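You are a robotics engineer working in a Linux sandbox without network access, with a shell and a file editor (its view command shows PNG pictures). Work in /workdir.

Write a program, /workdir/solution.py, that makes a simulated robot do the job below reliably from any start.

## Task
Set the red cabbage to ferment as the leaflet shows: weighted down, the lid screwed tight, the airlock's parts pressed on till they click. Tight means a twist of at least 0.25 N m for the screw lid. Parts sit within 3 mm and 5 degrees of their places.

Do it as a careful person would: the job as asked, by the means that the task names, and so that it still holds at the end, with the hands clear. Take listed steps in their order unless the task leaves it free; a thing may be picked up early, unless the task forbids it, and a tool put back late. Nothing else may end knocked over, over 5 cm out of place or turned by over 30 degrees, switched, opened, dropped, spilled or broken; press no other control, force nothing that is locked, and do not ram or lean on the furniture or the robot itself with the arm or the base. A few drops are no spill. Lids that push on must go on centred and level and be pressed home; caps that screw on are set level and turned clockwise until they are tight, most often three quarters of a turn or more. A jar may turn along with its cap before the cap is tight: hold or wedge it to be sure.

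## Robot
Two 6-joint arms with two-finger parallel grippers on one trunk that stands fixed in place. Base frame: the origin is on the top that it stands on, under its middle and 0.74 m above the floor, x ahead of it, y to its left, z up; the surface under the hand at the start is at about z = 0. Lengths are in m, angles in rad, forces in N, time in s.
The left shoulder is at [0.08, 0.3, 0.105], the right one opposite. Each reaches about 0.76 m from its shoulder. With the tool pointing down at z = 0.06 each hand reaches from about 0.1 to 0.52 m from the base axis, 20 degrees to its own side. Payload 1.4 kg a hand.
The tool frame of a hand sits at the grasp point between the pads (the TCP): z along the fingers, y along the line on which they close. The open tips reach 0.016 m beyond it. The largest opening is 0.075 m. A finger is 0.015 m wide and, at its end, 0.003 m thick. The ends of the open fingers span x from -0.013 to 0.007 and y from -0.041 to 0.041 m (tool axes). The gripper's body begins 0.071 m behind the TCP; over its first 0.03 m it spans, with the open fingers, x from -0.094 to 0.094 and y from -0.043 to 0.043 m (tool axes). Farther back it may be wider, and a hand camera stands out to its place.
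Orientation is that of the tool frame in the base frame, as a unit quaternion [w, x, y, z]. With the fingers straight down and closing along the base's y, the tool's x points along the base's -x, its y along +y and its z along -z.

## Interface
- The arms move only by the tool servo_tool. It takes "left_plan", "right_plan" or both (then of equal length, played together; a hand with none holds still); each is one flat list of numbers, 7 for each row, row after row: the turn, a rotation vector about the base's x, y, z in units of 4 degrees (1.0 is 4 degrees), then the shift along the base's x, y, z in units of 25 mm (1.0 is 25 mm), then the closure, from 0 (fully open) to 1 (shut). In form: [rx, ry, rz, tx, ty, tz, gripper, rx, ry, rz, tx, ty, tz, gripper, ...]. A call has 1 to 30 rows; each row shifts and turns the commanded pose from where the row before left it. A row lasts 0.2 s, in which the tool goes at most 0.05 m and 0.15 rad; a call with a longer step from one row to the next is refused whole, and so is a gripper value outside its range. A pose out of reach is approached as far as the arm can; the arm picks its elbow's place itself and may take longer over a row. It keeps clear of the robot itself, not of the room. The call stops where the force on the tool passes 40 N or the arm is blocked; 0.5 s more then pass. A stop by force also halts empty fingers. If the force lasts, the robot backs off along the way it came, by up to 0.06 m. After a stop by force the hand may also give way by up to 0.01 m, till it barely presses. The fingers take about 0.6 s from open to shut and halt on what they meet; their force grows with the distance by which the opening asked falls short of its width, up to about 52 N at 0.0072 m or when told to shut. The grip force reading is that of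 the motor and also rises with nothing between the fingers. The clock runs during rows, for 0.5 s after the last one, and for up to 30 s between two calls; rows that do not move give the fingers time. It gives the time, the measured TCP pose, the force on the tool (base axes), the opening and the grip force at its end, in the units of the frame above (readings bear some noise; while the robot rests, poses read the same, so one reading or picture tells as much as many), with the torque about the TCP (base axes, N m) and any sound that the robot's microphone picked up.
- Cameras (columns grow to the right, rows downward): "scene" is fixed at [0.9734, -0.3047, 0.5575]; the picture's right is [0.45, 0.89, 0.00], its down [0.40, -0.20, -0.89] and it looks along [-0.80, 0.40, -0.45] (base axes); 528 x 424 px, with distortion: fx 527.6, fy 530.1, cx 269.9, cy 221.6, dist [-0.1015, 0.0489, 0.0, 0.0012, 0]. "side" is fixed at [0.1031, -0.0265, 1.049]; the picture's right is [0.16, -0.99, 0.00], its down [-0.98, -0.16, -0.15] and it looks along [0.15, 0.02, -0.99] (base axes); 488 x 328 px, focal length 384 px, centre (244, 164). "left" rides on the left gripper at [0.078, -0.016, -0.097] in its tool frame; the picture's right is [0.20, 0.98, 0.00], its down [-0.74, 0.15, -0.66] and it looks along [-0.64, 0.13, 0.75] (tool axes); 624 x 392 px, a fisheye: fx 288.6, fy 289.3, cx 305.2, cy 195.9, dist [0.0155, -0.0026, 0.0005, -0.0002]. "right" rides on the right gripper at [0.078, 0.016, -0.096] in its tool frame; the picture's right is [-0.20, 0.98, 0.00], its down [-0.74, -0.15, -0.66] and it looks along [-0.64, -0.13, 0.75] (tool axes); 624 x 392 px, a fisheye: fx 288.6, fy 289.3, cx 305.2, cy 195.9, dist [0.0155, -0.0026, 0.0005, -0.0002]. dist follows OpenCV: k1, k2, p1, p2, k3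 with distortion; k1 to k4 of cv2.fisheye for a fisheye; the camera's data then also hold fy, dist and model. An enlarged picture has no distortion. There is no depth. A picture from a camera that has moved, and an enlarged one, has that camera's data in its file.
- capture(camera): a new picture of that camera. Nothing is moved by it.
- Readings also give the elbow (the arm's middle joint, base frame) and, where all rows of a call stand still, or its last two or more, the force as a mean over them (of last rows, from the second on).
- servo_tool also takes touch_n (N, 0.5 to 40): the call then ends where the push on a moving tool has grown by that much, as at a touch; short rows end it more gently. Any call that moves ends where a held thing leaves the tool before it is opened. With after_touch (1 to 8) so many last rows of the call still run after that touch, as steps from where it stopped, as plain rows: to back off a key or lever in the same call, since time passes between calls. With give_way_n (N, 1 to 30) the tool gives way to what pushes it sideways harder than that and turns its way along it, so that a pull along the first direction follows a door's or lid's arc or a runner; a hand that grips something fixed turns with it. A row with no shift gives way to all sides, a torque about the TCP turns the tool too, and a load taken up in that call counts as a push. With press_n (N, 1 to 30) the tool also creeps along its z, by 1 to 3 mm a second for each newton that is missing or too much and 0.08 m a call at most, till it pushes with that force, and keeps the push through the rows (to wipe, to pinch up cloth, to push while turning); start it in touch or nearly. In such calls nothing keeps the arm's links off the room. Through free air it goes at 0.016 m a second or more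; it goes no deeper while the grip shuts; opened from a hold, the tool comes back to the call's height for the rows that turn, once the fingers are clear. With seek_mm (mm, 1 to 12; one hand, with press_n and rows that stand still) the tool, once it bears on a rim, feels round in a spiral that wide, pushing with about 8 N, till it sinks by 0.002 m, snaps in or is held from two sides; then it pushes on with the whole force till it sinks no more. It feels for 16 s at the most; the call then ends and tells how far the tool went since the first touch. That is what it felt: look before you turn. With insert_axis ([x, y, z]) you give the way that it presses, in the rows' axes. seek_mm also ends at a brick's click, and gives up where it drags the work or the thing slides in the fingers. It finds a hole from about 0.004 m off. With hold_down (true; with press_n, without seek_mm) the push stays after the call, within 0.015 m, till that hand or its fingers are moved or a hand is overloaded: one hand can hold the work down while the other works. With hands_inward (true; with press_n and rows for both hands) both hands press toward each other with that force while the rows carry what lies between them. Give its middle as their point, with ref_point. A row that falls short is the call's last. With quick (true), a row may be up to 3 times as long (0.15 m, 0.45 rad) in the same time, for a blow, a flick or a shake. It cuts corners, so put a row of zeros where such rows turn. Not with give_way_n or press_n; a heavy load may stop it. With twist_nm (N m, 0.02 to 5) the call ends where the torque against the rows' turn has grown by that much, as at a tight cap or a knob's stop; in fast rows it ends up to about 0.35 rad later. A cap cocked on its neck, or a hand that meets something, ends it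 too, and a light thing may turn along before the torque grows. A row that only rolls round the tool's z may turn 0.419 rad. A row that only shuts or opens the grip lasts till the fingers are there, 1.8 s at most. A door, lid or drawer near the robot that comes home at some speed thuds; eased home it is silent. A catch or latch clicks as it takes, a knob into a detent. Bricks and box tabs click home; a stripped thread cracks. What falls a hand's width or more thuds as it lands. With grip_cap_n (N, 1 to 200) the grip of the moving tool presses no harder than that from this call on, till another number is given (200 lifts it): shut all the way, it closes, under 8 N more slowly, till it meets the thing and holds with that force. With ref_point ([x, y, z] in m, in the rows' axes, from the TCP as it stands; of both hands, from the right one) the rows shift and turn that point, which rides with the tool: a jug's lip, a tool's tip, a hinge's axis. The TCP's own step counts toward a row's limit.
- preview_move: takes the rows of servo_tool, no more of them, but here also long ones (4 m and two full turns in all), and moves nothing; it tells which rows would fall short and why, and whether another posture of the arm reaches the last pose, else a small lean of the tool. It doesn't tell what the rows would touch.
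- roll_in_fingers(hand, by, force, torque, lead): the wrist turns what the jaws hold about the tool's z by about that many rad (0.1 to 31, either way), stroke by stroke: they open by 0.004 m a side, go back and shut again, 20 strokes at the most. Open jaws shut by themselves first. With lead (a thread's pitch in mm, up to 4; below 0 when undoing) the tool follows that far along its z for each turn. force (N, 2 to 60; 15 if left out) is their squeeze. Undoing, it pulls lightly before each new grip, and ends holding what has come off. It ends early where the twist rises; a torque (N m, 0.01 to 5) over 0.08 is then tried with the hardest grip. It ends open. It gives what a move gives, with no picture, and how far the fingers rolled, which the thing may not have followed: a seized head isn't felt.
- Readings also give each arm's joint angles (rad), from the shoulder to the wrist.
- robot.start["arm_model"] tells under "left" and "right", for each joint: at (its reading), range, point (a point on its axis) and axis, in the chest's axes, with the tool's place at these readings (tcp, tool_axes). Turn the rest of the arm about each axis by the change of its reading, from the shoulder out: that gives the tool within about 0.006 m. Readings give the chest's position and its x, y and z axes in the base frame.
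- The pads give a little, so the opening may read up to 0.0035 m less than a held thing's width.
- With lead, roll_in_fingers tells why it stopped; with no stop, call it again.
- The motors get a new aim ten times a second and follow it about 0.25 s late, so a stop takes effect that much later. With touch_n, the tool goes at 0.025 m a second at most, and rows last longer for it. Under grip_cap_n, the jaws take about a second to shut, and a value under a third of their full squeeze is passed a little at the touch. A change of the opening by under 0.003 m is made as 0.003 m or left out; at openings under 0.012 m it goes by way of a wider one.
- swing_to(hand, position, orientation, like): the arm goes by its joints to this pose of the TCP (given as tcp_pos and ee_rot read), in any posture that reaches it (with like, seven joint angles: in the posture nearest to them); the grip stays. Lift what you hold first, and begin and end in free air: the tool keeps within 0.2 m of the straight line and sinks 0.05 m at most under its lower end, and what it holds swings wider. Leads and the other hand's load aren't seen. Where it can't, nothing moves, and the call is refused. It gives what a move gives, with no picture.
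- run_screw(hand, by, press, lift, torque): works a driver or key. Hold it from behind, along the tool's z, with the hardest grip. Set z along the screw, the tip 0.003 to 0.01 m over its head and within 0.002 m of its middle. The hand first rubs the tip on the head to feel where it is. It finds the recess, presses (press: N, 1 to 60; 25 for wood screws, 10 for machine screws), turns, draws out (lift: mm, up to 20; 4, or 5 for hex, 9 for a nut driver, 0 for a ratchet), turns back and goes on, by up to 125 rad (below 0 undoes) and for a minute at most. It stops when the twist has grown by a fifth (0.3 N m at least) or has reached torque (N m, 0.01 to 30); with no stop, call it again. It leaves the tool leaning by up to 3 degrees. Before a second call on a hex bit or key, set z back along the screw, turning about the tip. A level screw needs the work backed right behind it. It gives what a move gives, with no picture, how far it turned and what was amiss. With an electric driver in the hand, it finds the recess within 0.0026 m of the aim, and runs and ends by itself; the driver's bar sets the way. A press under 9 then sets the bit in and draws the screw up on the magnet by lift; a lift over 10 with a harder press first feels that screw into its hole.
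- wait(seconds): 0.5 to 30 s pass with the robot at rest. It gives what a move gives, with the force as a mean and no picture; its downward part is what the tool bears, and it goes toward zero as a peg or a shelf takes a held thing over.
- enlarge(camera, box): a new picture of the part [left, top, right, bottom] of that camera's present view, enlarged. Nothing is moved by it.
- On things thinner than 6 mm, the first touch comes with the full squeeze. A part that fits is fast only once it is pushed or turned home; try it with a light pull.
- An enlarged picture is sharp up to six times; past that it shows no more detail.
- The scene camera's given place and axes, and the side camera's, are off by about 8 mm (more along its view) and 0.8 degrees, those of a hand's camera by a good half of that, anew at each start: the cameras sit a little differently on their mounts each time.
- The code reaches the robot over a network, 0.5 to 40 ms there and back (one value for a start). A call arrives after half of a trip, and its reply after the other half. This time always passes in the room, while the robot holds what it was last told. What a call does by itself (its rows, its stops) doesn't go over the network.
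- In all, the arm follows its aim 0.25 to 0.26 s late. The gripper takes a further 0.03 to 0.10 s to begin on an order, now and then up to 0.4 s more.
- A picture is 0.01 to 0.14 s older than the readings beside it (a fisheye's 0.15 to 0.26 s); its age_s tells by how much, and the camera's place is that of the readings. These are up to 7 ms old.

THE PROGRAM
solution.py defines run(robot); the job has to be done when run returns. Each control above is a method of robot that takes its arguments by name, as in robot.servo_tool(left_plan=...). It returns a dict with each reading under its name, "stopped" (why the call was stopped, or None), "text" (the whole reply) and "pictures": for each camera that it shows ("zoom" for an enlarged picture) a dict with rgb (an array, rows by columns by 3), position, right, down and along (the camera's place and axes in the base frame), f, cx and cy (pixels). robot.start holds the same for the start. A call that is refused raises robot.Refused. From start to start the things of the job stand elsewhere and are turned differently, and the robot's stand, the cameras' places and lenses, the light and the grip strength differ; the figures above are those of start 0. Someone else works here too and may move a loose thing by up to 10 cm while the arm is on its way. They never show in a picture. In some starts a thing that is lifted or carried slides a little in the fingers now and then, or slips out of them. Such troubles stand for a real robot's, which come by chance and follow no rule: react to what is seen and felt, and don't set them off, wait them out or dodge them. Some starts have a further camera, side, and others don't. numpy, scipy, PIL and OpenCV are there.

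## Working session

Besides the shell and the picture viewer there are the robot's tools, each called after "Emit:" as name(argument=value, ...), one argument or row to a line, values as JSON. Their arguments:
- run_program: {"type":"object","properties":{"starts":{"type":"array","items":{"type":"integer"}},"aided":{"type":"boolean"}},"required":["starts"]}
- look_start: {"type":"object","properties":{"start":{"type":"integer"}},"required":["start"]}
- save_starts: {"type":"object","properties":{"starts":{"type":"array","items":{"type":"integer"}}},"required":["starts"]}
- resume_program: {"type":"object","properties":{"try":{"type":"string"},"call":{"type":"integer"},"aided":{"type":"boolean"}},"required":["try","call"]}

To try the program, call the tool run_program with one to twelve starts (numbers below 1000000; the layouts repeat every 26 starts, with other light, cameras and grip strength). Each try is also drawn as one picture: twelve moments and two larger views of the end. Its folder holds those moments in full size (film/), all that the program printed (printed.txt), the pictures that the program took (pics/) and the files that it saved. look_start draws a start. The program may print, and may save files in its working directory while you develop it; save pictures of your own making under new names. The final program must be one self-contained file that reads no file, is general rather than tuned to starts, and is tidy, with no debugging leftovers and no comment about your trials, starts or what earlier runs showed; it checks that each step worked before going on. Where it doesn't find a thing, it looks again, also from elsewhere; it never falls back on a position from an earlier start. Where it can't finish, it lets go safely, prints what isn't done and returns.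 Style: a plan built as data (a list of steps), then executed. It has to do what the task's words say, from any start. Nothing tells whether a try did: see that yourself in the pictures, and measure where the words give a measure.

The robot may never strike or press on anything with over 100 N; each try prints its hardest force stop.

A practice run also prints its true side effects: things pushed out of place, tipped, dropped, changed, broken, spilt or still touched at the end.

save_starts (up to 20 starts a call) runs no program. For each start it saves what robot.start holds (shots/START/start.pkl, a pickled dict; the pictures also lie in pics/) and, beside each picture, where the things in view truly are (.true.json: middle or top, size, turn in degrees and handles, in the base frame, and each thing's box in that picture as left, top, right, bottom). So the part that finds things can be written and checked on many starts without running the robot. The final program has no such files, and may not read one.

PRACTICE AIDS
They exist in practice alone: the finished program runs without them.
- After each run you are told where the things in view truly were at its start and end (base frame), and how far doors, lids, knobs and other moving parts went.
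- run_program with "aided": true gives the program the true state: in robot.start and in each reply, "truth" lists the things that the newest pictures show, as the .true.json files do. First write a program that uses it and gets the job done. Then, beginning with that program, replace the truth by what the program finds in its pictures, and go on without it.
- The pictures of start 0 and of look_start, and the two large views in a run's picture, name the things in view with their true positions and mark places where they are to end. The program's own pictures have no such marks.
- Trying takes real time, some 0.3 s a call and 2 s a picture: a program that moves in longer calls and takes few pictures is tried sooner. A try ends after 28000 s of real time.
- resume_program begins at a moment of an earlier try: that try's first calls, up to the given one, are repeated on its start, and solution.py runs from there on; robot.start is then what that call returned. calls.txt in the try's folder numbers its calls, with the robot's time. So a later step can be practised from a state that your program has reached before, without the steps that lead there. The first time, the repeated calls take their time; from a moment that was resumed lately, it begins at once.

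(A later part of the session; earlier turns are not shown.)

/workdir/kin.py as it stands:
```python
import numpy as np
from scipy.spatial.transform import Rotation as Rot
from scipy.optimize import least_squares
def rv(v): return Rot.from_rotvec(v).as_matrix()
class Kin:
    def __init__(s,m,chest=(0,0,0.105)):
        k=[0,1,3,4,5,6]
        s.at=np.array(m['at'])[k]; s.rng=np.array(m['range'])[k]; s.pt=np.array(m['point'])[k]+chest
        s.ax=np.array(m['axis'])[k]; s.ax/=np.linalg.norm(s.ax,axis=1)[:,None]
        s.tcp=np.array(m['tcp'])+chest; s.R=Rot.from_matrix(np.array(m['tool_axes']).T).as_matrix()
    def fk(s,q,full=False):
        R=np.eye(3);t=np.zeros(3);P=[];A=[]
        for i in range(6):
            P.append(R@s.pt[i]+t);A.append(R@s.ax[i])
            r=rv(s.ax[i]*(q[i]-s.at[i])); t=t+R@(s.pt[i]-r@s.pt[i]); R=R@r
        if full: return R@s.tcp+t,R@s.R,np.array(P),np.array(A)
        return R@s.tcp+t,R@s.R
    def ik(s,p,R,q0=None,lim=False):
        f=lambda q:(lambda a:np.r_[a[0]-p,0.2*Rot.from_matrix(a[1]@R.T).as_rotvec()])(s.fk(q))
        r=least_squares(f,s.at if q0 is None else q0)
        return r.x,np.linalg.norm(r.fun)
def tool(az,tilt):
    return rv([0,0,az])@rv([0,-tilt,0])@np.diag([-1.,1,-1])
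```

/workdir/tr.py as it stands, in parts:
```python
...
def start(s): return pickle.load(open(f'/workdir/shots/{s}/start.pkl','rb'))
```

Emit:
run_program(
  starts=[8],
)

```text
start 8: the program ran to its end; ended at 6 s after 8 calls; force stops 0; side effects: none; picture: runs/004_start8/film.png
truly, at the start (base frame, m): red cabbage jar middle [0.28, 0.054, 0.092], turned -92.0 degrees; press plate middle [0.36, 0.166, 0.034], turned -92.0 degrees; stoneware weight middle [0.381, 0.274, 0.02], turned -92.0 degrees; stoneware weight middle [0.296, 0.277, 0.02], turned -92.0 degrees; silicone gasket middle [0.21, 0.172, 0.017], turned -92.0 degrees; month ring middle [0.204, 0.282, 0.017], turned -92.0 degrees; airlock float middle [0.244, -0.245, 0.028], turned -92.0 degrees; screw lid middle [0.341, -0.202, 0.034], turned -92.0 degrees; rubber bung middle [0.168, -0.166, 0.039], turned -92.0 degrees; airlock cup middle [0.166, -0.223, 0.056], turned -92.0 degrees; airlock cap middle [0.242, -0.164, 0.018], turned -92.0 degrees; airlock block middle [0.167, -0.196, 0.026], turned -92.0 degrees; blue t-shirt middle [0.249, -0.528, 0.044], its own corners (two of the hem, then the upper outer ends) [[0.258, -0.622, 0.003], [0.231, -0.518, 0.002], [0.378, -0.609, 0.012], [0.19, -0.597, 0.001]], the middle of its top edge [0.282, -0.418, 0.005], 12% lying open; cabbage leaflet middle [0.553, 0.032, 0.133], turned -87.0 degrees; folded blue t-shirt middle [0.567, -0.511, 0.009], turned -1.0 degrees; folded blue t-shirt middle [0.572, -0.528, 0.029], turned 1.0 degrees
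truly, at the end (base frame, m): red cabbage jar middle [0.28, 0.054, 0.092], turned -92.0 degrees; press plate middle [0.36, 0.166, 0.034], turned -92.0 degrees; stoneware weight middle [0.381, 0.274, 0.02], turned -92.0 degrees; stoneware weight middle [0.296, 0.277, 0.02], turned -92.0 degrees; silicone gasket middle [0.21, 0.172, 0.017], turned -92.0 degrees; month ring middle [0.204, 0.282, 0.017], turned -92.0 degrees; airlock float middle [0.244, -0.245, 0.028], turned -92.0 degrees; screw lid middle [0.341, -0.202, 0.034], turned -92.0 degrees; rubber bung middle [0.168, -0.166, 0.039], turned -92.0 degrees; airlock cup middle [0.166, -0.223, 0.056], turned -92.0 degrees; airlock cap middle [0.242, -0.164, 0.018], turned -92.0 degrees; airlock block middle [0.167, -0.196, 0.026], turned -92.0 degrees; beech work board middle [0.279, 0.022, 0.006], turned -92.0 degrees; cabbage leaflet middle [0.553, 0.032, 0.133], turned -87.0 degrees; blue t-shirt middle [0.249, -0.528, 0.044], its own corners (two of the hem, then the upper outer ends) [[0.258, -0.622, 0.003], [0.231, -0.518, 0.002], [0.378, -0.609, 0.012], [0.19, -0.597, 0.001]], the middle of its top edge [0.282, -0.418, 0.005], 12% lying open; folded blue t-shirt middle [0.567, -0.511, 0.009], turned -1.0 degrees
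['Refused', 'start']
2.919646739959717 clock: 2.5
left_tcp_pos: [0.3991, 0.2969, 0.1309]
left_ee_rot: [0.003, -0.004, 1.0, -0.004]
left_wrist_force: [0.0, -0.1, -0.6]
left_mean force: [-0.43, -0.16, 0.2]
left_torque: [0.03, 0.02, -0.03]
left_width: 0.0749
left_finger_force: 0.0
left_joint angles: [0.005, 0.433, 0.0, 1.272, 1.431, 1.564, 0.012]
left_elbow: [0.191, 0.2989, 0.3451]
right_tcp_pos: [0.3226, -0.2149, 0.1699]
right_ee_rot: [0.005, 0.0, 1.0, 0.008]
right_wrist_force: [5.1, 1.7, 2.8]
right_mean force: [5.17, 1.58, 2.31]
right_torque: [0.09, -0.03, 0.03]
right_width: 0.0749
right_finger_force: 0.0
right_joint angles: [0.264, 0.176, 0.0, 1.452, 1.497, 1.559, 0.264]
right_elbow: [0.124, -0.283, 0.3649]
right joints allow a turn about the tool's z of: [1.745, -2.443]
chest position: [-0.0001, 0.0, 0.105]
chest axes: [[1.0, 0.0, 0.0], [0.0, 1.0, 0.0], [0.0, 0.0, 1.0]] [] ['left_mean force', 'right_mean force', "right joints allow a turn about the tool's z of"]
1.253025770187378 1.90 times; it has an f, cx and cy of its own ['stopped', 'text', '1.90 times; it has an f, cx and cy of its own', 'pictures']
1.6562960147857666 taken ['stopped', 'text', 'taken', 'pictures']
{'position': array([ 0.3027, -0.2948,  0.2663]), 'right': array([-0.9732,  0.2296,  0.0134]), 'down': array([0.1806, 0.7273, 0.6621]), 'along': array([ 0.1423,  0.6468, -0.7492]), 'f': 288.6, 'cx': 305.2, 'cy': 195.9, 'fy': 289.3, 'dist': array([ 0.0155, -0.0026,  0.0005, -0.0002]), 'model': 'fisheye', 'age_s': 0.196}
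{'position': array([ 0.303 , -0.2949,  0.2663]), 'right': array([-0.9738,  0.2273,  0.0133]), 'down': array([0.1789, 0.7277, 0.6621]), 'along': array([ 0.1407,  0.6471, -0.7493]), 'f': 145.5, 'cx': 311.8, 'cy': 311.8, 'age_s': 0.193} (624, 624, 3) 0.50 times; it has an f, cx and cy of its own
{'position': array([ 0.3034, -0.2948,  0.2664]), 'right': array([-0.9745,  0.2237,  0.0133]), 'down': array([0.1763, 0.7285, 0.662 ]), 'along': array([ 0.1384,  0.6475, -0.7495]), 'f': 744.5, 'cx': 296.9, 'cy': 416.0, 'age_s': 0.219} (624, 624, 3) 2.58 times; it has an f, cx and cy of its own
{'position': array([ 0.3035, -0.2949,  0.2664]), 'right': array([-0.9748,  0.2224,  0.0133]), 'down': array([0.1753, 0.7288, 0.662 ]), 'along': array([ 0.1376,  0.6476, -0.7495]), 'f': 321.4, 'cx': -65.4, 'cy': 689.0, 'age_s': 0.193} (624, 624, 3) 1.11 times; it has an f, cx and cy of its own
```

```bash
cd /workdir; cat > mont.py <<'E'
import cv2,numpy as np,sys
def mont(ims,cols,w,h=None,out='/workdir/pics/m.png'):
    h=h or w; T=[]
    for i in ims:
        if isinstance(i,str): i=cv2.imread(i)
        s=min(w/i.shape[1],h/i.shape[0]); i=cv2.resize(i,(int(i.shape[1]*s),int(i.shape[0]*s)),interpolation=cv2.INTER_AREA if s<1 else cv2.INTER_CUBIC)
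        c=np.zeros((h,w,3),np.uint8); c[:i.shape[0],:i.shape[1]]=i; T.append(c)
    while len(T)%cols: T.append(T[0]*0)
    cv2.imwrite(out,np.vstack([np.hstack(T[k:k+cols]) for k in range(0,len(T),cols)]))
if __name__=='__main__':
    w=sys.argv[2].split('x'); mont(sys.argv[3:],int(sys.argv[1]),*map(int,w))
E
python3 mont.py 3 624 runs/004_start8/g?.png; cat runs/004_start8/calls.txt | cut -c1-200; ls runs/004_start8/pics runs/004_start8/film; df -h . | tail -1
```

```text
1 2.5 s servo_tool
2 2.6 s enlarge
3 6.1 s servo_tool
4 6.1 s enlarge
5 6.2 s capture
6 6.2 s enlarge
7 6.2 s enlarge
8 6.3 s enlarge
runs/004_start8/film:
00_0s.png
01_0s.png
02_0s.png
03_6s.png
04_6s.png
05_6s.png
06_6s.png
07_6s.png
08_6s.png
09_6s.png
10_6s.png
11_6s.png

runs/004_start8/pics:
000_left.json
000_left.png
000_right.json
000_right.png
000_scene.json
000_scene.png
000_side.json
000_side.png
002_zoom.json
002_zoom.png
005_zoom.json
005_zoom.png
006_right.json
006_right.png
007_zoom.json
007_zoom.png
008_zoom.json
008_zoom.png
009_zoom.json
009_zoom.png
/dev/vda        252G  1.6G   80G   2% /
```

View /workdir/pics/m.png

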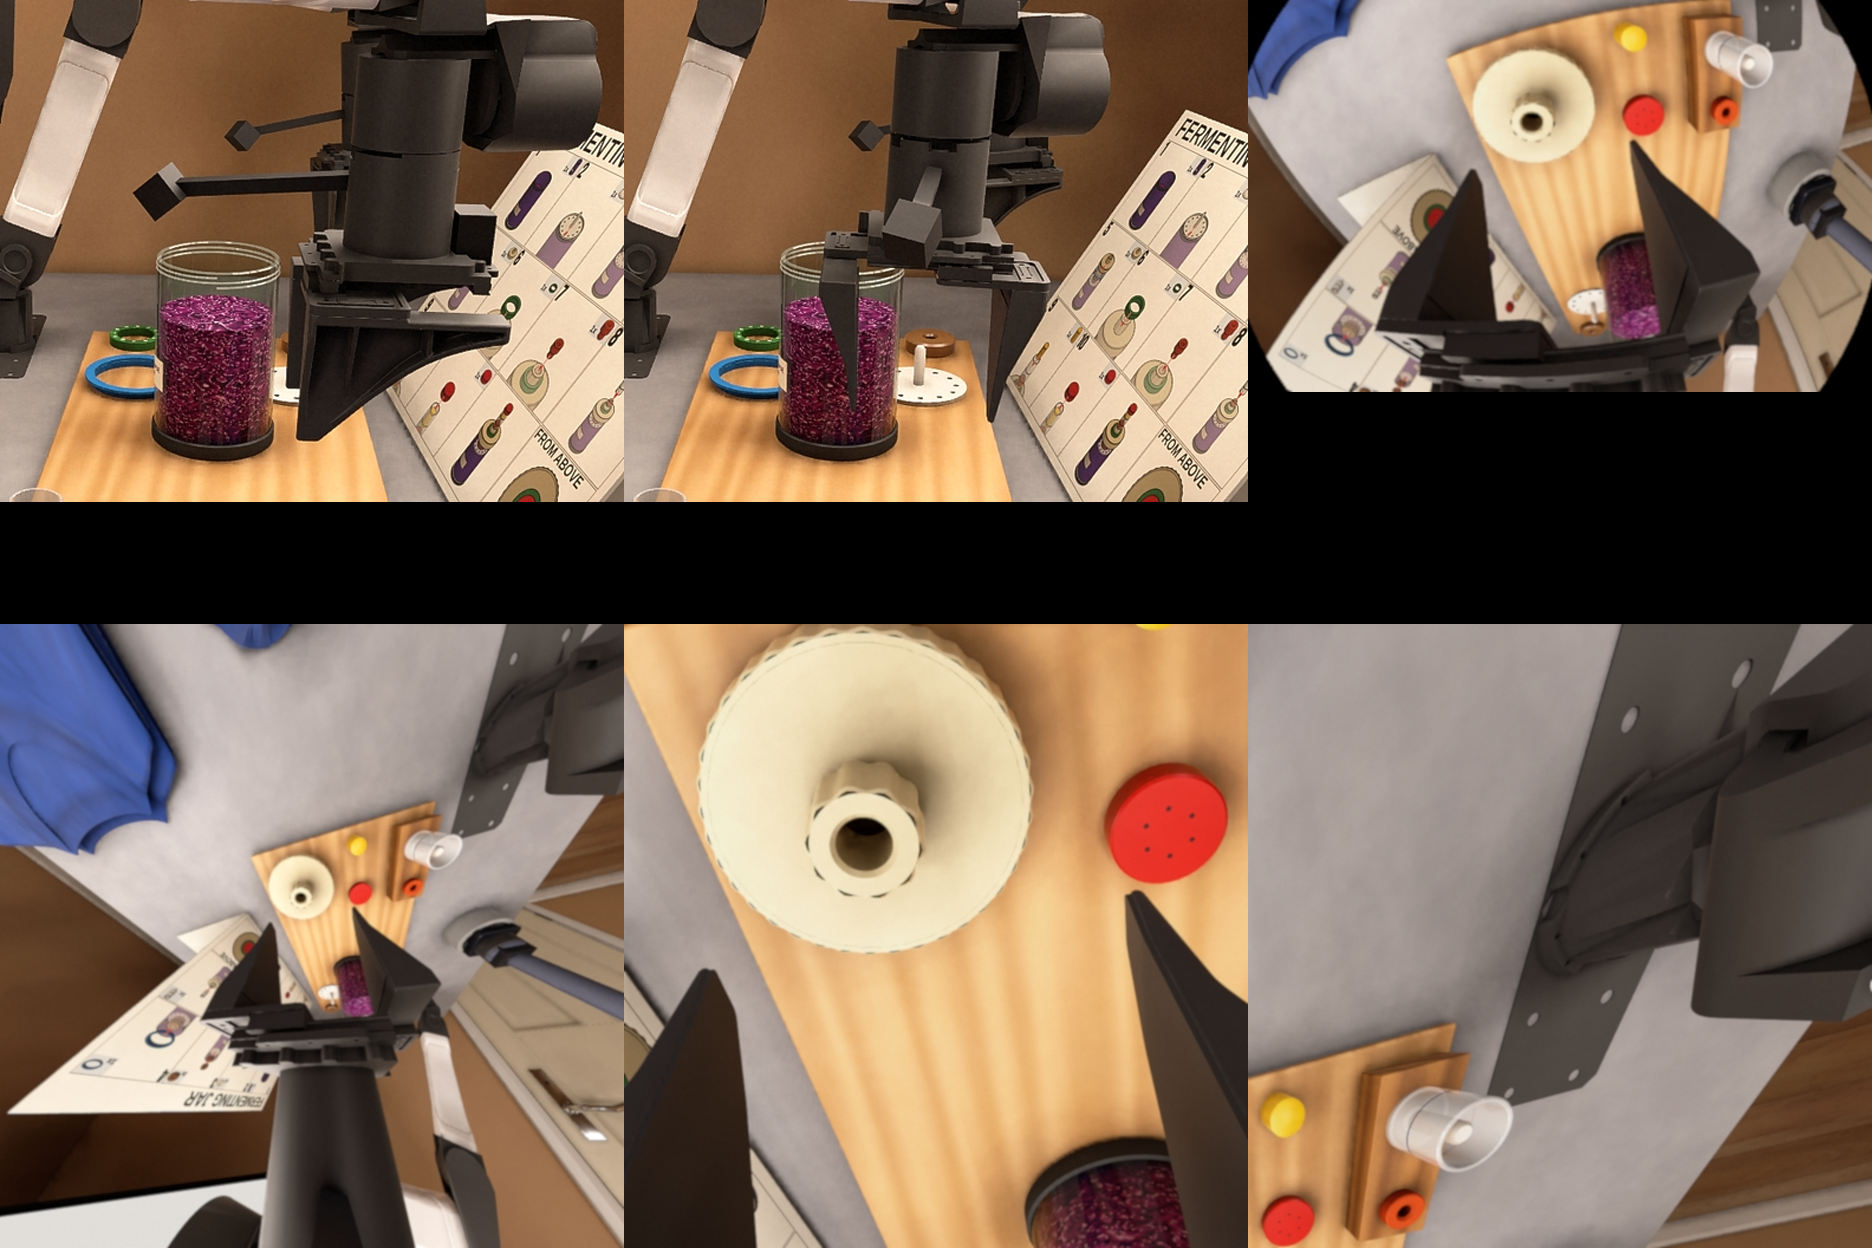

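```bash
cd /workdir; cat > solution.py <<'E'
import numpy as np, cv2, time, pickle
def run(robot):
    L=[]
    def go(rows,tag,**k):
        t=time.time()
        r=robot.servo_tool(right_plan=[float(x) for x in np.ravel(rows)],**k); r['rows']=np.array(rows); r['tag']=tag; r['dt']=time.time()-t; L.append(r)
    def wait(s):
        t=time.time()
        r=robot.wait(seconds=s); r['rows']=np.zeros((1,7)); r['tag']='wait'; r['dt']=time.time()-t; L.append(r)
    go([[0,-0.8,0,0,0.4,0.45,0]]*10,'big')
    for s in (0.5,0.5,1,2,4): wait(s)
    for i in range(3): go([[0]*7],'zero')
    for ax in (3,4,5):
        for sg in (1,-1):
            for i in range(10):
                row=[0]*7; row[ax]=sg*0.04; go([row],f'step{ax}')
    wait(1)
    for rep in range(3):
        go([[0,0,0,0.2,-0.2,-0.2,0]]*2,'mv')
        wait(1)
    pickle.dump((robot.start,L),open('log.pkl','wb'))
E
```

```text
(no output)
```

Emit:
run_program(
  starts=[2],
)

```text
start 2: the program ran to its end; ended at 69 s after 76 calls; force stops 0; side effects: none; picture: runs/005_start2/film.png
truly, at the start (base frame, m): red cabbage jar middle [0.362, 0.07, 0.092], turned -90.0 degrees; press plate middle [0.437, 0.186, 0.034], turned -90.0 degrees; stoneware weight middle [0.453, 0.294, 0.02], turned -90.0 degrees; stoneware weight middle [0.368, 0.293, 0.02], turned -90.0 degrees; silicone gasket middle [0.287, 0.185, 0.017], turned -90.0 degrees; month ring middle [0.276, 0.295, 0.017], turned -90.0 degrees; airlock float middle [0.338, -0.23, 0.028], turned -90.0 degrees; screw lid middle [0.433, -0.183, 0.034], turned -90.0 degrees; rubber bung middle [0.259, -0.154, 0.039], turned -90.0 degrees; airlock cup middle [0.259, -0.211, 0.056], turned -90.0 degrees; airlock cap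 middle [0.333, -0.149, 0.018], turned -90.0 degrees; airlock block middle [0.259, -0.184, 0.026], turned -90.0 degrees; blue t-shirt middle [0.299, -0.478, 0.044], its own corners (two of the hem, then the upper outer ends) [[0.308, -0.572, 0.003], [0.281, -0.468, 0.002], [0.428, -0.559, 0.012], [0.24, -0.547, 0.001]], the middle of its top edge [0.332, -0.368, 0.005], 12% lying open; beech work board middle [0.362, 0.038, 0.006], turned -90.0 degrees; folded blue t-shirt middle [0.617, -0.461, 0.009], turned -1.0 degrees; folded blue t-shirt middle [0.622, -0.478, 0.029], turned 1.0 degrees
truly, at the end (base frame, m): red cabbage jar middle [0.362, 0.07, 0.092], turned -90.0 degrees; press plate middle [0.437, 0.186, 0.034], turned -90.0 degrees; stoneware weight middle [0.453, 0.294, 0.02], turned -90.0 degrees; stoneware weight middle [0.368, 0.293, 0.02], turned -90.0 degrees; silicone gasket middle [0.287, 0.185, 0.017], turned -90.0 degrees; month ring middle [0.276, 0.295, 0.017], turned -90.0 degrees; airlock float middle [0.338, -0.23, 0.028], turned -90.0 degrees; screw lid middle [0.433, -0.183, 0.034], turned -90.0 degrees; rubber bung middle [0.259, -0.154, 0.039], turned -90.0 degrees; airlock cup middle [0.259, -0.211, 0.056], turned -90.0 degrees; airlock cap middle [0.333, -0.149, 0.018], turned -90.0 degrees; airlock block middle [0.259, -0.184, 0.026], turned -90.0 degrees; beech work board middle [0.362, 0.038, 0.006], turned -90.0 degrees; blue t-shirt middle [0.299, -0.478, 0.044], its own corners (two of the hem, then the upper outer ends) [[0.308, -0.572, 0.003], [0.281, -0.468, 0.002], [0.428, -0.559, 0.012], [0.24, -0.547, 0.001]], the middle of its top edge [0.332, -0.368, 0.005], 12% lying open; cabbage leaflet middle [0.612, 0.038, 0.133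], turned -91.0 degrees; folded blue t-shirt middle [0.622, -0.478, 0.029], turned 1.0 degrees
```

```bash
cd /workdir; cat > an1.py <<'E'
import pickle,sys,glob
from kin import *
np.set_printoptions(precision=1,suppress=True,linewidth=200)
S,L=pickle.load(open(sorted(glob.glob('runs/*/log.pkl'))[-1],'rb'))
K=Kin(S['arm_model']['right'])
Q=lambda q:Rot.from_quat(np.roll(q,-1)).as_matrix()
p=np.array(S['right_tcp_pos']);R=Q(S['right_ee_rot'])
for r in L:
    for row in r['rows']:
        p=p+row[3:6]*0.025; R=rv(row[:3]*np.radians(4))@R
    qc,_=K.ik(p,R); q=np.delete(r['right_joint angles'],2)
    qm,_=K.ik(np.array(r['right_tcp_pos']),Q(r['right_ee_rot']))
    print(r['tag'],r['clock'],'%.1f'%r['dt'],p*1000,(r['right_tcp_pos']-p)*1000,(qm-qc)*1000,np.array(r['right_wrist_force']),r['stopped'] or '')
print((qm-q)*1000)
E
python3 an1.py
```

```text
big 2.6 2.3 [ 399.2 -197.   243.2] [-2.9  0.5 -3.3] [ -4.2   4.7   1.1  13.1 -20.6 -11.6] [3.5 1.  2.6] 
wait 3.6 1.0 [ 399.2 -197.   243.2] [-1.4 -0.3 -2.4] [-3.3  2.7  2.7  6.  -9.5 -5.9] [2.2 0.6 1.5] 
wait 4.6 0.9 [ 399.2 -197.   243.2] [-1.4 -0.3 -2.4] [-3.3  2.7  2.7  6.  -9.5 -5.9] [2.5 1.6 1.2] 
wait 6.2 1.1 [ 399.2 -197.   243.2] [-1.4 -0.3 -2.3] [-3.3  2.8  2.1  6.5 -9.5 -5.9] [2.9 0.4 1.3] 
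wait 8.7 2.3 [ 399.2 -197.   243.2] [-1.4 -0.3 -2.2] [-3.3  3.   1.5  6.9 -9.5 -5.9] [2.4 0.8 0.7] 
wait 13.2 2.8 [ 399.2 -197.   243.2] [-1.4 -0.3 -2.1] [-3.3  3.2  0.9  7.4 -9.5 -5.9] [0.9 0.2 0.2] 
zero 13.9 1.3 [ 399.2 -197.   243.2] [-1.4 -0.3 -2.1] [-2.9  1.3  3.6  4.7 -8.8 -6. ] [1.1 0.5 1.8] 
zero 14.7 0.9 [ 399.2 -197.   243.2] [-1.4 -0.3 -2. ] [-2.9  1.4  3.   5.2 -8.8 -6. ] [1.1 0.5 0.6] 
zero 15.4 0.6 [ 399.2 -197.   243.2] [-1.4 -0.3 -2. ] [-2.9  1.4  3.   5.2 -8.8 -6. ] [2.4 0.2 0.6] 
step3 16.1 0.6 [ 400.2 -197.   243.2] [-2.3 -0.  -2.2] [-1.4  0.2  4.5  7.1 -8.6 -4.3] [-1.9 -1.2 -1.9] 
step3 16.9 0.7 [ 401.2 -197.   243.2] [-2.3  0.1 -0.8] [ 0.1 -3.5  4.7  4.8 -5.5 -2.1] [-4.7 -2.4 -4.5] 
step3 17.6 0.6 [ 402.2 -197.   243.2] [-2.4 -0.4 -1.7] [-1.7 -4.2  8.7  3.1 -6.9 -3.3] [-4.  -1.7 -4.6] 
step3 18.4 0.8 [ 403.2 -197.   243.2] [-2.9 -0.5 -1.4] [-0.4 -5.   8.   5.4 -3.9 -0.7] [-3.9 -3.  -4.8] 
step3 19.1 1.4 [ 404.2 -197.   243.2] [-2.1  0.1 -1.6] [-0.4 -2.2  6.   4.1 -5.8 -0.3] [-6.1 -2.1 -4.2] 
step3 19.8 0.6 [ 405.2 -197.   243.2] [-1.9  0.1 -1.3] [-0.3 -2.9  6.2  2.7 -5.1 -0.5] [-5.  -2.9 -4.5] 
step3 20.6 0.6 [ 406.2 -197.   243.2] [-1.3  0.2 -0.6] [-0.3 -1.2  2.   3.5 -4.   1.1] [-5.5 -0.9 -5.5] 
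step3 21.3 0.6 [ 407.2 -197.   243.2] [-2.3  0.1 -0.6] [ 0.5 -5.   6.2  3.2 -3.6  1.8] [-5.3 -1.6 -4.3] 
step3 22.0 0.6 [ 408.2 -197.   243.2] [-1.9  0.3 -1.2] [ 0.6 -4.3  8.   0.7 -3.6  1.9] [-5.7 -0.9 -5. ] 
step3 22.8 0.6 [ 409.2 -197.   243.2] [-2.8  0.3 -1.1] [ 1.6 -7.5 11.1  1.  -3.1  2.7] [-5.8 -1.3 -4.6] 
step3 23.5 0.6 [ 408.2 -197.   243.2] [-1.8  0.3 -1.1] [ 0.5 -3.8  7.   1.2 -3.6  1.8] [-4.7 -2.1 -3.8] 
step3 24.3 1.8 [ 407.2 -197.   243.2] [-0.7  0.6 -0.4] [-0.7  1.3 -1.4  3.9 -6.1  1.2] [-1.9 -1.1 -1.2] 
step3 25.1 0.6 [ 406.2 -197.   243.2] [-0.5  1.  -0.9] [ 1.   4.3 -3.5  5.5 -3.9  2.5] [4.  0.8 4.5] 
step3 25.8 0.7 [ 405.2 -197.   243.2] [-0.3  0.8 -0.7] [ 0.1  5.1 -5.2  6.3 -4.4  1.8] [4.9 2.  4.4] 
step3 26.6 0.8 [ 404.2 -197.   243.2] [ 0.   0.5 -0.7] [-1.1  5.8 -5.9  6.2 -5.   0.7] [4.9 2.5 4.3] 
step3 27.3 0.8 [ 403.2 -197.   243.2] [-0.7 -0.2 -2.3] [-2.2  4.4  0.8  5.3 -5.5 -1.9] [4.7 2.5 4.5] 
step3 28.0 0.8 [ 402.2 -197.   243.2] [-0.5  0.3 -1.6] [-1.7  4.4 -1.3  5.  -7.1 -3.2] [4.6 1.2 4.7] 
step3 28.8 0.9 [ 401.2 -197.   243.2] [-0.7  0.4 -2.4] [-1.5  4.4  1.5  4.1 -7.5 -2.8] [3.9 1.7 2.6] 
step3 29.5 1.5 [ 400.2 -197.   243.2] [-0.4  0.4 -1.8] [-1.5  4.5 -0.5  3.9 -7.5 -5. ] [5.  0.9 4. ] 
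step3 30.2 0.8 [ 399.2 -197.   243.2] [-0.8  0.4 -2.1] [-1.4  4.4  0.2  5.2 -8.  -4.6] [5.1 1.8 4.1] 
step4 31.0 0.7 [ 399.2 -196.   243.2] [-1.   0.6 -1.7] [-0.6  4.7 -1.8  7.1 -7.7 -3.9] [2.7 0.9 1.3] 
step4 31.7 0.6 [ 399.2 -195.   243.2] [-0.9 -0.1 -1.7] [-2.9  4.  -1.1  6.6 -8.8 -5.9] [-1.4 -1.5 -3.4] 
step4 32.4 0.6 [ 399.2 -194.   243.2] [-1.1  0.6 -1. ] [-0.7  0.5  1.4  3.1 -8.3 -4.3] [-1.8 -1.3 -3.4] 
step4 33.2 0.7 [ 399.2 -193.   243.2] [-1.5  0.9 -1. ] [ 0.6 -0.5  2.5  3.3 -7.6 -3.1] [-1.3  0.1 -1.1] 
step4 33.9 0.5 [ 399.2 -192.   243.2] [-1.4  0.4 -0.8] [-0.7 -2.5  4.5  1.1 -7.7 -4.6] [-3.1 -2.7 -4.5] 
step4 34.6 1.4 [ 399.2 -191.   243.2] [-1.2 -0.  -0.2] [ -3.2  -2.    1.6   2.6 -10.8  -6.3] [-3.2 -2.1 -3.7] 
step4 35.4 0.7 [ 399.2 -190.   243.2] [-1.1  0.2 -0.5] [ -2.6  -1.9   2.7   1.4 -10.6  -5.9] [-3.6 -3.1 -3.7] 
step4 36.1 0.7 [ 399.2 -189.   243.2] [-1.2 -0.  -0.6] [ -3.1  -2.8   4.1   0.7 -10.8  -6.3] [-4.9 -2.4 -3. ] 
step4 36.9 0.7 [ 399.2 -188.   243.2] [-1.1 -0.  -0.7] [ -3.2  -2.6   4.4   0.3 -10.9  -6.4] [-3.4 -3.4 -3.3] 
step4 37.6 0.8 [ 399.2 -187.   243.2] [-0.1  0.3 -0.1] [ -3.1   0.5  -0.9   0.3 -10.8  -8.6] [-4.3 -2.5 -5.3] 
step4 38.3 0.6 [ 399.2 -188.   243.2] [-0.2  1.3 -0. ] [ 0.5 -0.5  0.6 -1.8 -7.6 -3.9] [-0.4 -0.4 -0.8] 
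step4 39.1 0.7 [ 399.2 -189.   243.2] [ 0.   1.1 -0.2] [-0.7  1.6 -1.5  0.3 -7.8 -0.7] [3.4 1.6 4. ] 
step4 39.8 1.3 [ 399.2 -190.   243.2] [ 0.   1.3 -1. ] [ 1.6  4.5 -2.4  2.5 -3.2  2.8] [4.1 2.  3.5] 
step4 40.5 0.9 [ 399.2 -191.   243.2] [ 0.2  2.  -1. ] [ 3.5  6.3 -4.4  3.  -2.2  4.5] [2.4 1.4 1.1] 
step4 41.3 0.9 [ 399.2 -192.   243.2] [ 0.   1.5 -1. ] [ 2.3  4.9 -2.9  3.  -1.7  7.3] [5.  2.9 4.6] 
step4 42.0 0.6 [ 399.2 -193.   243.2] [-0.2  1.1 -1. ] [ 2.4  4.4 -2.5  4.1  1.2 10.9] [4.6 2.6 3.4] 
step4 42.7 0.7 [ 399.2 -194.   243.2] [-0.1  1.4 -1. ] [ 3.2  5.2 -3.4  4.3  1.6 11.6] [3.  1.7 2.7] 
step4 43.5 0.6 [ 399.2 -195.   243.2] [-0.2  0.4 -1.1] [ 1.4  3.9 -1.7  4.3  3.1 11.4] [4.7 3.2 3.8] 
step4 44.2 0.6 [ 399.2 -196.   243.2] [-0.1 -0.  -0.7] [ 1.1  5.1 -4.8  6.7  4.8 10.7] [4.3 2.4 4.7] 
step4 45.0 1.4 [ 399.2 -197.   243.2] [-0.4 -0.2 -0.6] [ 0.8  3.9 -3.9  7.   4.7 10.5] [4.2 2.7 4.4] 
step5 45.7 0.7 [ 399.2 -197.   244.2] [-0.3 -0.3 -1.7] [ 0.4  2.2  2.7  2.   4.4 10.1] [-1.   0.1 -1.7] 
step5 46.4 0.6 [ 399.2 -197.   245.2] [ 0.3 -0.2 -1.3] [-0.2  0.1  5.  -3.1  3.6  9.3] [-3.8 -1.1 -4.5] 
step5 47.1 0.8 [ 399.2 -197.   246.2] [ 1.   0.1 -0. ] [ 0.  -1.6  3.7 -6.9  3.8  8.9] [-3.4 -0.9 -4.2] 
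step5 47.9 0.6 [ 399.2 -197.   247.2] [ 1.5 -0.1  0.6] [ -1.4  -3.4   4.8 -10.4   2.8   9.3] [-3.7 -0.8 -4.7] 
step5 48.6 0.6 [ 399.2 -197.   248.2] [2.  0.1 0.5] [ -1.4  -1.6   3.3 -10.9   2.3   7.4] [-4.8 -1.5 -5.3] 
step5 49.4 0.8 [ 399.2 -197.   249.2] [2.2 0.2 0.3] [ -1.3  -1.    3.5 -11.5   2.9   9.4] [-5.2 -0.8 -5.5] 
step5 50.1 1.2 [ 399.2 -197.   250.2] [1.5 0.6 0.3] [  0.7  -3.1   5.7 -11.5   3.4   9.2] [-4.1 -0.8 -4.9] 
step5 50.8 0.7 [ 399.2 -197.   251.2] [ 1.4  0.6 -0.3] [  0.4  -2.7   7.1 -11.5   2.7   9.3] [-5.  -0.9 -4.1] 
step5 51.6 0.7 [ 399.2 -197.   252.2] [ 1.5  0.1 -0.6] [  0.2  -4.8  11.4 -14.9   5.5  10.3] [-4.3 -1.8 -5.2] 
step5 52.3 0.6 [ 399.2 -197.   253.2] [ 1.3 -0.   0.6] [ -1.   -4.1   5.6 -10.6   2.5   7.8] [-5.1 -2.1 -5.4] 
step5 53.0 0.6 [ 399.2 -197.   252.2] [1.1 0.3 1.2] [ 0.9 -0.7 -1.7 -4.2  4.2  7.3] [0.8 0.2 2.2] 
step5 53.8 0.9 [ 399.2 -197.   251.2] [ 0.3  0.3 -0.2] [ 1.7  0.9  0.1 -0.6  5.1 10.6] [0.6 1.2 2.7] 
step5 54.5 0.8 [ 399.2 -197.   250.2] [0.2 0.2 0.6] [ 0.4  1.1 -3.5  1.9  2.1  8. ] [1.3 1.2 2.8] 
step5 55.2 1.2 [ 399.2 -197.   249.2] [-0.7 -0.7 -1.1] [ 0.3  3.8 -2.4  8.   5.7  9.9] [4.  1.6 4.4] 
step5 56.0 0.6 [ 399.2 -197.   248.2] [-0.5 -0.8 -0.6] [-0.2  5.3 -6.2 10.2  5.4  9.4] [1.9 2.2 3. ] 
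step5 56.7 0.8 [ 399.2 -197.   247.2] [-0.8 -0.4 -0.6] [ 1.   6.6 -8.4 13.   4.9  8.9] [3.7 2.5 3.9] 
step5 57.5 0.7 [ 399.2 -197.   246.2] [-1.2 -0.8 -1.3] [-0.3  5.7 -5.3 12.9  3.6  8.2] [4.6 1.9 4.2] 
step5 58.2 0.7 [ 399.2 -197.   245.2] [-0.6 -0.6 -2. ] [-0.3  7.  -3.7 10.2  4.1 10.1] [4.9 2.1 4.2] 
step5 58.9 0.7 [ 399.2 -197.   244.2] [-1.3 -1.1 -1.5] [-1.1  4.7 -3.3 12.   3.7  9.4] [5.  2.3 4.7] 
step5 59.7 0.6 [ 399.2 -197.   243.2] [-1.8 -0.5 -1.9] [ 1.3  3.   0.2 10.4  4.4  9.6] [5.8 1.7 4.7] 
wait 61.2 1.7 [ 399.2 -197.   243.2] [-1.6 -0.4 -1.8] [0.8 0.9 3.1 6.6 3.  9.2] [4.  2.7 3.9] 
mv 62.1 0.7 [ 409.2 -207.   233.2] [-2.9 -1.5  0.1] [ 0.  -3.5  0.2 12.5  6.4 11.4] [0.4 0.  2.6] 
wait 63.6 1.0 [ 409.2 -207.   233.2] [-1.5 -0.9  0.4] [ 0.2 -2.1 -0.8  7.2  5.2  9.4] [-1.4  0.7  2.1] 
mv 64.6 0.9 [ 419.2 -217.   223.2] [-3.3 -1.3  0.7] [ 0.7 -4.2 -1.4 14.7  7.1 11.8] [-0.3  1.   1.7] 
wait 66.1 1.2 [ 419.2 -217.   223.2] [-2.2 -0.5  0.2] [ 1.5 -2.3 -0.6  9.6  5.5 10.7] [-1.2  0.4  0.7] 
mv 67.0 1.3 [ 429.2 -227.   213.2] [-2.9 -0.8  1. ] [ 0.9 -4.5 -1.4 12.4  5.9 12. ] [-1.1  0.8  3.1] 
wait 68.6 1.1 [ 429.2 -227.   213.2] [-2.1 -1.   1.2] [-1.3 -1.9 -4.9 12.7  2.3  8.7] [0.2 1.3 2.5] 
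[-0.7  1.1 -1.6  1.6 -2.  -0.6]
```

```bash
cd /workdir; cat > an2.py <<'E'
import pickle,sys,glob
from kin import *
np.set_printoptions(precision=2,suppress=True,linewidth=200)
S,L=pickle.load(open(sorted(glob.glob('runs/*/log.pkl'))[-1],'rb'))
K=Kin(S['arm_model']['right'])
Q=lambda q:Rot.from_quat(np.roll(q,-1)).as_matrix()
p=np.array(S['right_tcp_pos']);R=Q(S['right_ee_rot'])
E=[];T=[];D=[]
for r in L:
    for row in r['rows']:
        p=p+row[3:6]*0.025; R=rv(row[:3]*np.radians(4))@R
    qc,_=K.ik(p,R); q=np.delete(r['right_joint angles'],2)
    qm,_=K.ik(np.array(r['right_tcp_pos']),Q(r['right_ee_rot']))
    x,_,P,A=K.fk(q,True); J=np.c_[np.cross(A,x-P),A]
    E.append(np.r_[qm-qc,q-qc]);T.append(J@np.r_[r['right_wrist_force'],r['right_torque']]);D.append(qm-q)
E=np.array(E);T=np.array(T);D=np.array(D)
print(D.mean(0)*1e3,D.std(0)*1e3)
for j in range(6):
  for o in (0,6):
    print(j,np.polyfit(E[:,j+o],T[:,j],1),T[:,j].std()/E[:,j+o].std(),np.corrcoef(E[:,j+o],T[:,j])[0,1],T[:,j].min(),T[:,j].max())
print(np.c_[E[:,6:]*1e3,T][9:30])
E
python3 an2.py
```

```text
[ 0.11 -0.26  0.31 -0.03 -0.15  0.27] [0.92 0.95 1.4  1.2  1.06 0.89]
0 [64.26  0.09] 158.91236469302822 0.4043969505151098 -0.7104580204283912 0.5414539113594834
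0 [84.81  0.11] 188.79649976216618 0.4492108775018286 -0.7104580204283912 0.5414539113594834
1 [-115.41    0.12] 193.07993529647254 -0.5977117169681501 -1.1068538282276803 1.1049993203756139
1 [-117.38    0.15] 203.7730153053551 -0.5760315898858265 -1.1068538282276803 1.1049993203756139
2 [304.93  -0.33] 392.52523653704327 0.7768477234220211 -2.1917228412241703 2.4283423597986395
2 [346.38  -0.26] 448.33317297702183 0.7725894377929357 -2.1917228412241703 2.4283423597986395
3 [-105.78    0.37] 192.6270351207144 -0.5491471654562942 -1.7162990885656693 1.9456588919599243
3 [-93.26   0.33] 194.0132153369632 -0.4807102685415843 -1.7162990885656693 1.9456588919599243
4 [-5.08 -0.05] 16.41339067360973 -0.3092421474567099 -0.22308541224014541 0.2631279628702014
4 [-5.16 -0.04] 16.99764374513818 -0.30330189894212733 -0.22308541224014541 0.2631279628702014
5 [ 9.31 -0.02] 13.939285115024735 0.6677866021904523 -0.19005222491270987 0.1974644288570034
5 [ 9.35 -0.02] 14.142603846424223 0.6612035471325115 -0.19005222491270987 0.1974644288570034
[[-0.63 -0.02  5.42  5.97 -7.8  -4.55 -0.15  0.41  0.96  0.74  0.   -0.09]
 [-1.54 -1.65  4.29  5.89 -7.24 -3.6  -0.28  0.83  2.14  1.63  0.06 -0.15]
 [-0.46 -2.29  6.19  5.79 -6.69 -2.66 -0.1   1.02  2.08  1.45 -0.05 -0.12]
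 [-1.39 -3.94  8.12  4.68 -6.13 -1.73 -0.59  1.04  2.18  1.54  0.2  -0.16]
 [-0.32 -0.6   5.07  4.55 -5.58 -0.8  -0.05  0.65  2.26  1.95 -0.06 -0.13]
 [-1.26 -1.27  4.05  4.4  -5.03  0.12 -0.43  0.76  2.16  1.7   0.14 -0.17]
 [-0.2  -0.95  1.05  4.23 -4.49  0.04  0.3   1.1   2.43  1.72 -0.22 -0.07]
 [ 0.84 -4.64  5.08  4.04 -3.95  0.95  0.03  0.72  2.08  1.65 -0.07 -0.1 ]
 [ 0.89 -3.34  6.13  3.84 -3.41  1.85  0.3   0.94  2.32  1.75 -0.2  -0.06]
 [ 1.92 -7.04  8.21  3.62 -2.87  2.75  0.16  0.75  2.2   1.74 -0.16 -0.05]
 [ 0.89 -1.34  4.13  3.84 -3.41  1.85 -0.24  0.65  1.91  1.55  0.04 -0.09]
 [-0.16  0.36 -1.92  4.04 -3.95  0.95 -0.2   0.13  0.67  0.61  0.08 -0.03]
 [-0.2   4.05 -1.95  4.23 -4.49  1.04 -0.11 -0.93 -1.88 -1.26  0.08  0.02]
 [-1.26  4.73 -2.95  4.4  -5.03  0.12  0.21 -0.74 -2.03 -1.55 -0.05  0.06]
 [-2.32  4.4  -4.93  4.55 -5.58 -0.8   0.38 -0.67 -2.01 -1.58 -0.11  0.08]
 [-3.39  5.06  1.12  4.68 -6.13 -1.73  0.39 -0.72 -2.01 -1.5  -0.14  0.08]
 [-2.46  4.71 -0.81  4.79 -6.69 -2.66 -0.   -0.88 -2.03 -1.42  0.05 -0.  ]
 [-1.54  5.35  0.29  4.89 -7.24 -3.6   0.21 -0.21 -1.28 -1.11 -0.1   0.06]
 [-2.63  4.98 -1.58  5.97 -7.8  -4.55 -0.14 -0.6  -1.85 -1.43  0.12 -0.03]
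 [-1.72  5.61 -0.43  6.03 -8.37 -5.5   0.16 -0.56 -1.91 -1.51 -0.05  0.01]
 [-1.81  4.15 -0.8   5.38 -8.96 -4.19  0.07  0.   -0.72 -0.71 -0.05  0.01]]
```

```bash
cd /workdir; mkdir -p dev; cat > dev/lib0.py <<'E'
import numpy as np, cv2, pickle, time
from scipy.spatial.transform import Rotation
UP = np.array([0., 0., 1.])
def rot(v): return cv2.Rodrigues(np.asarray(v, float))[0]
def rotvec(R): return Rotation.from_matrix(R).as_rotvec()
def attitude(az, tilt): return rot([0, 0, az]) @ rot([0, -tilt, 0]) @ np.diag([-1., 1., -1.])
class Arm:
    def __init__(s, robot, name):
        s.robot, s.name = robot, name
        m = robot.start['arm_model'][name]; k = [0, 1, 3, 4, 5, 6]; chest = np.array(robot.start['chest position'])
        s.at = np.array(m['at'])[k]; s.range = np.array(m['range'])[k]; s.points = np.array(m['point'])[k] + chest
        s.axes = np.array(m['axis'])[k]; s.axes /= np.linalg.norm(s.axes, axis=1)[:, None]
        s.p0 = np.array(m['tcp']) + chest; s.R0 = Rotation.from_matrix(np.array(m['tool_axes']).T).as_matrix()
        s.read(robot.start); s.cp, s.cR = s.p.copy(), s.R.copy(); s.grip = 0.
    def read(s, r):
        n = s.name
        s.p = np.array(r[n + '_tcp_pos']); s.R = Rotation.from_quat(np.roll(r[n + '_ee_rot'], -1)).as_matrix()
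        s.q = np.delete(r[n + '_joint angles'], 2); s.width = r[n + '_width']; s.last = r
    def fk(s, q):
        R = np.eye(3); t = np.zeros(3); P = []; A = []
        for i in range(6):
            P.append(R @ s.points[i] + t); A.append(R @ s.axes[i])
            r = rot(s.axes[i] * (q[i] - s.at[i])); t = t + R @ (s.points[i] - r @ s.points[i]); R = R @ r
        p = R @ s.p0 + t
        return p, R @ s.R0, np.c_[np.cross(A, p - np.array(P)), A].T
    def ik(s, p, R, q=None):
        q = (s.at if q is None else q).copy()
        for _ in range(40):
            a, B, J = s.fk(q); e = np.r_[p - a, rotvec(R @ B.T)]
            if np.abs(e).max() < 1e-6: break
            d = np.linalg.solve(J.T @ J + 1e-6 * np.eye(6), J.T @ e); q += d * min(1, 0.4 / np.abs(d).max())
        return q
    def az(s, p): return np.arctan2(p[1] - s.points[0][1], p[0] - s.points[0][0])
    def rows(s, p, R):
        q0 = s.ik(s.cp, s.cR, s.q); q1 = s.ik(p, R, q0)
        if (q1 < s.range[:, 0]).any() or (q1 > s.range[:, 1]).any(): print('LIMIT', s.name, p, q1)
        n = int(max(np.linalg.norm(p - s.cp) / 0.03, np.abs(q1 - q0).max() / 0.1, np.linalg.norm(rotvec(R @ s.cR.T)) / 0.1)) + 1
        out = []
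        for i in range(1, n + 1):
            a, B, _ = s.fk(q0 + (q1 - q0) * i / n)
            out += [*(rotvec(B @ s.cR.T) / np.radians(4)), *((a - s.cp) / 0.025), s.grip]; s.cp, s.cR = a, B
        return out
    def go(s, *poses, rest=3, **k):
        out = []
        for p, R in poses: out += s.rows(np.array(p, float), R)
        out += [0, 0, 0, 0, 0, 0, s.grip] * rest
        for i in range(0, len(out), 210):
            r = s.robot.servo_tool(**{s.name + '_plan': [float(x) for x in out[i:i + 210]]}, **k); s.read(r)
            if r['stopped']: print('STOP', r['stopped'])
        return r
def pix(c, X):
    d = np.atleast_2d(X) - c['position']; x, y, z = d @ c['right'], d @ c['down'], d @ c['along']
    r = np.hypot(x, y) + 1e-12
    if c.get('model') == 'fisheye':
        t = np.arctan2(r, z); k = c['dist']; t = t * (1 + k[0] * t**2 + k[1] * t**4)
    else: t = r / z
    return np.c_[c['cx'] + c['f'] * t * x / r, c['cy'] + c.get('fy', c['f']) * t * y / r]
LOG = []
def shot(arm, box, tag, cam=None):
    r = arm.robot.enlarge(camera=cam or arm.name, box=[int(b) for b in box]); p = dict(r['pictures']['zoom'])
    p.update(tag=tag, hand=arm.name, cam=cam or arm.name, p=arm.p, R=arm.R, q=arm.q, width=arm.width, truth=r.get('truth')); LOG.append(p); return p
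def camnow(arm):
    S = arm.robot.start; c = dict(S['pictures'][arm.name]); n = arm.name
    R0 = Rotation.from_quat(np.roll(S[n + '_ee_rot'], -1)).as_matrix(); D = arm.R @ R0.T
    c['position'] = arm.p + D @ (c['position'] - S[n + '_tcp_pos'])
    for k in ('right', 'down', 'along'): c[k] = D @ c[k]
    return c
def shot_at(arm, X, rad, tag, cam=None):
    c = camnow(arm) if cam is None else arm.robot.start['pictures'][cam]
    u, v = pix(c, X)[0]; h = c['f'] * rad / np.linalg.norm(X - c['position'])
    return shot(arm, [u - h, v - h, u + h, v + h], tag, cam)
def dump(robot): pickle.dump((robot.start, LOG), open('log.pkl', 'wb'))
E
cat > dev/m1.py <<'E'
def run(robot):
    T = {}
    for t in robot.start['truth']: T.setdefault(t['name'], np.array(t['centre']))
    L, R = Arm(robot, 'left'), Arm(robot, 'right')
    rad = np.radians
    WIDE = [140, 0, 480, 240]
    try:
        for A, sg, names in ((L, 1, ['press plate', 'stoneware weight', 'month ring', 'silicone gasket']), (R, -1, ['screw lid', 'airlock cap', 'airlock float', 'rubber bung', 'airlock cup'])):
            for p, az, tilt in (((0.26, .24, .16), 0, 0), ((0.26, .24, .16), -40, 0), ((0.3, .28, .15), -80, 0), ((0.26, .28, .22), -45, 20), ((0.22, .28, .24), -45, 35), ((0.26, .20, .15), 10, 0), ((0.36, .22, .12), -60, -15)):
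                A.go(((p[0], p[1] * sg, p[2]), attitude(rad(az * sg), rad(tilt))))
                shot(A, WIDE, 'wide')
            for n in names:
                X = T[n]
                for tilt in (0, 25):
                    az = rad(-20 if sg > 0 else 90 if 'cup' in n else 10)
                    up = 0.035 if sg > 0 else 0.06
                    A.go(([A.cp[0], A.cp[1], .13], A.cR), ([X[0], X[1], .13], attitude(az, rad(tilt))), (X + [0, 0, up], attitude(az, rad(tilt))))
                    shot(A, WIDE, 'wide')
                    shot_at(A, X, 0.065 if n in ('press plate', 'silicone gasket', 'screw lid') else 0.04, n)
            J = T['red cabbage jar']; az = A.az(J)
            A.go(([A.cp[0], A.cp[1], .22], attitude(A.az(A.cp), rad(30))))
            for z, tilt in ((0.22, 25), (0.205, 25), (0.26, 38)):
                A.go(([J[0], J[1], z], attitude(az, rad(tilt))))
                shot(A, [100, 0, 520, 260], 'wide')
                shot_at(A, J + [0, 0, 0.07], 0.07, 'jar')
            for g in (0, 0.5, 1):
                A.grip = g; A.go(rest=5)
                shot(A, [170, 100, 440, 340], 'fingers')
                shot_at(A, A.p + [0, 0, 0.03], 0.08, 'fingers', 'scene')
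            A.grip = 0
            A.go(((0.28, 0.3 * sg, 0.22), attitude(0, rad(25))))
    finally:
        dump(robot)
E
cat dev/lib0.py dev/m1.py > solution.py
```

```text
(no output)
```

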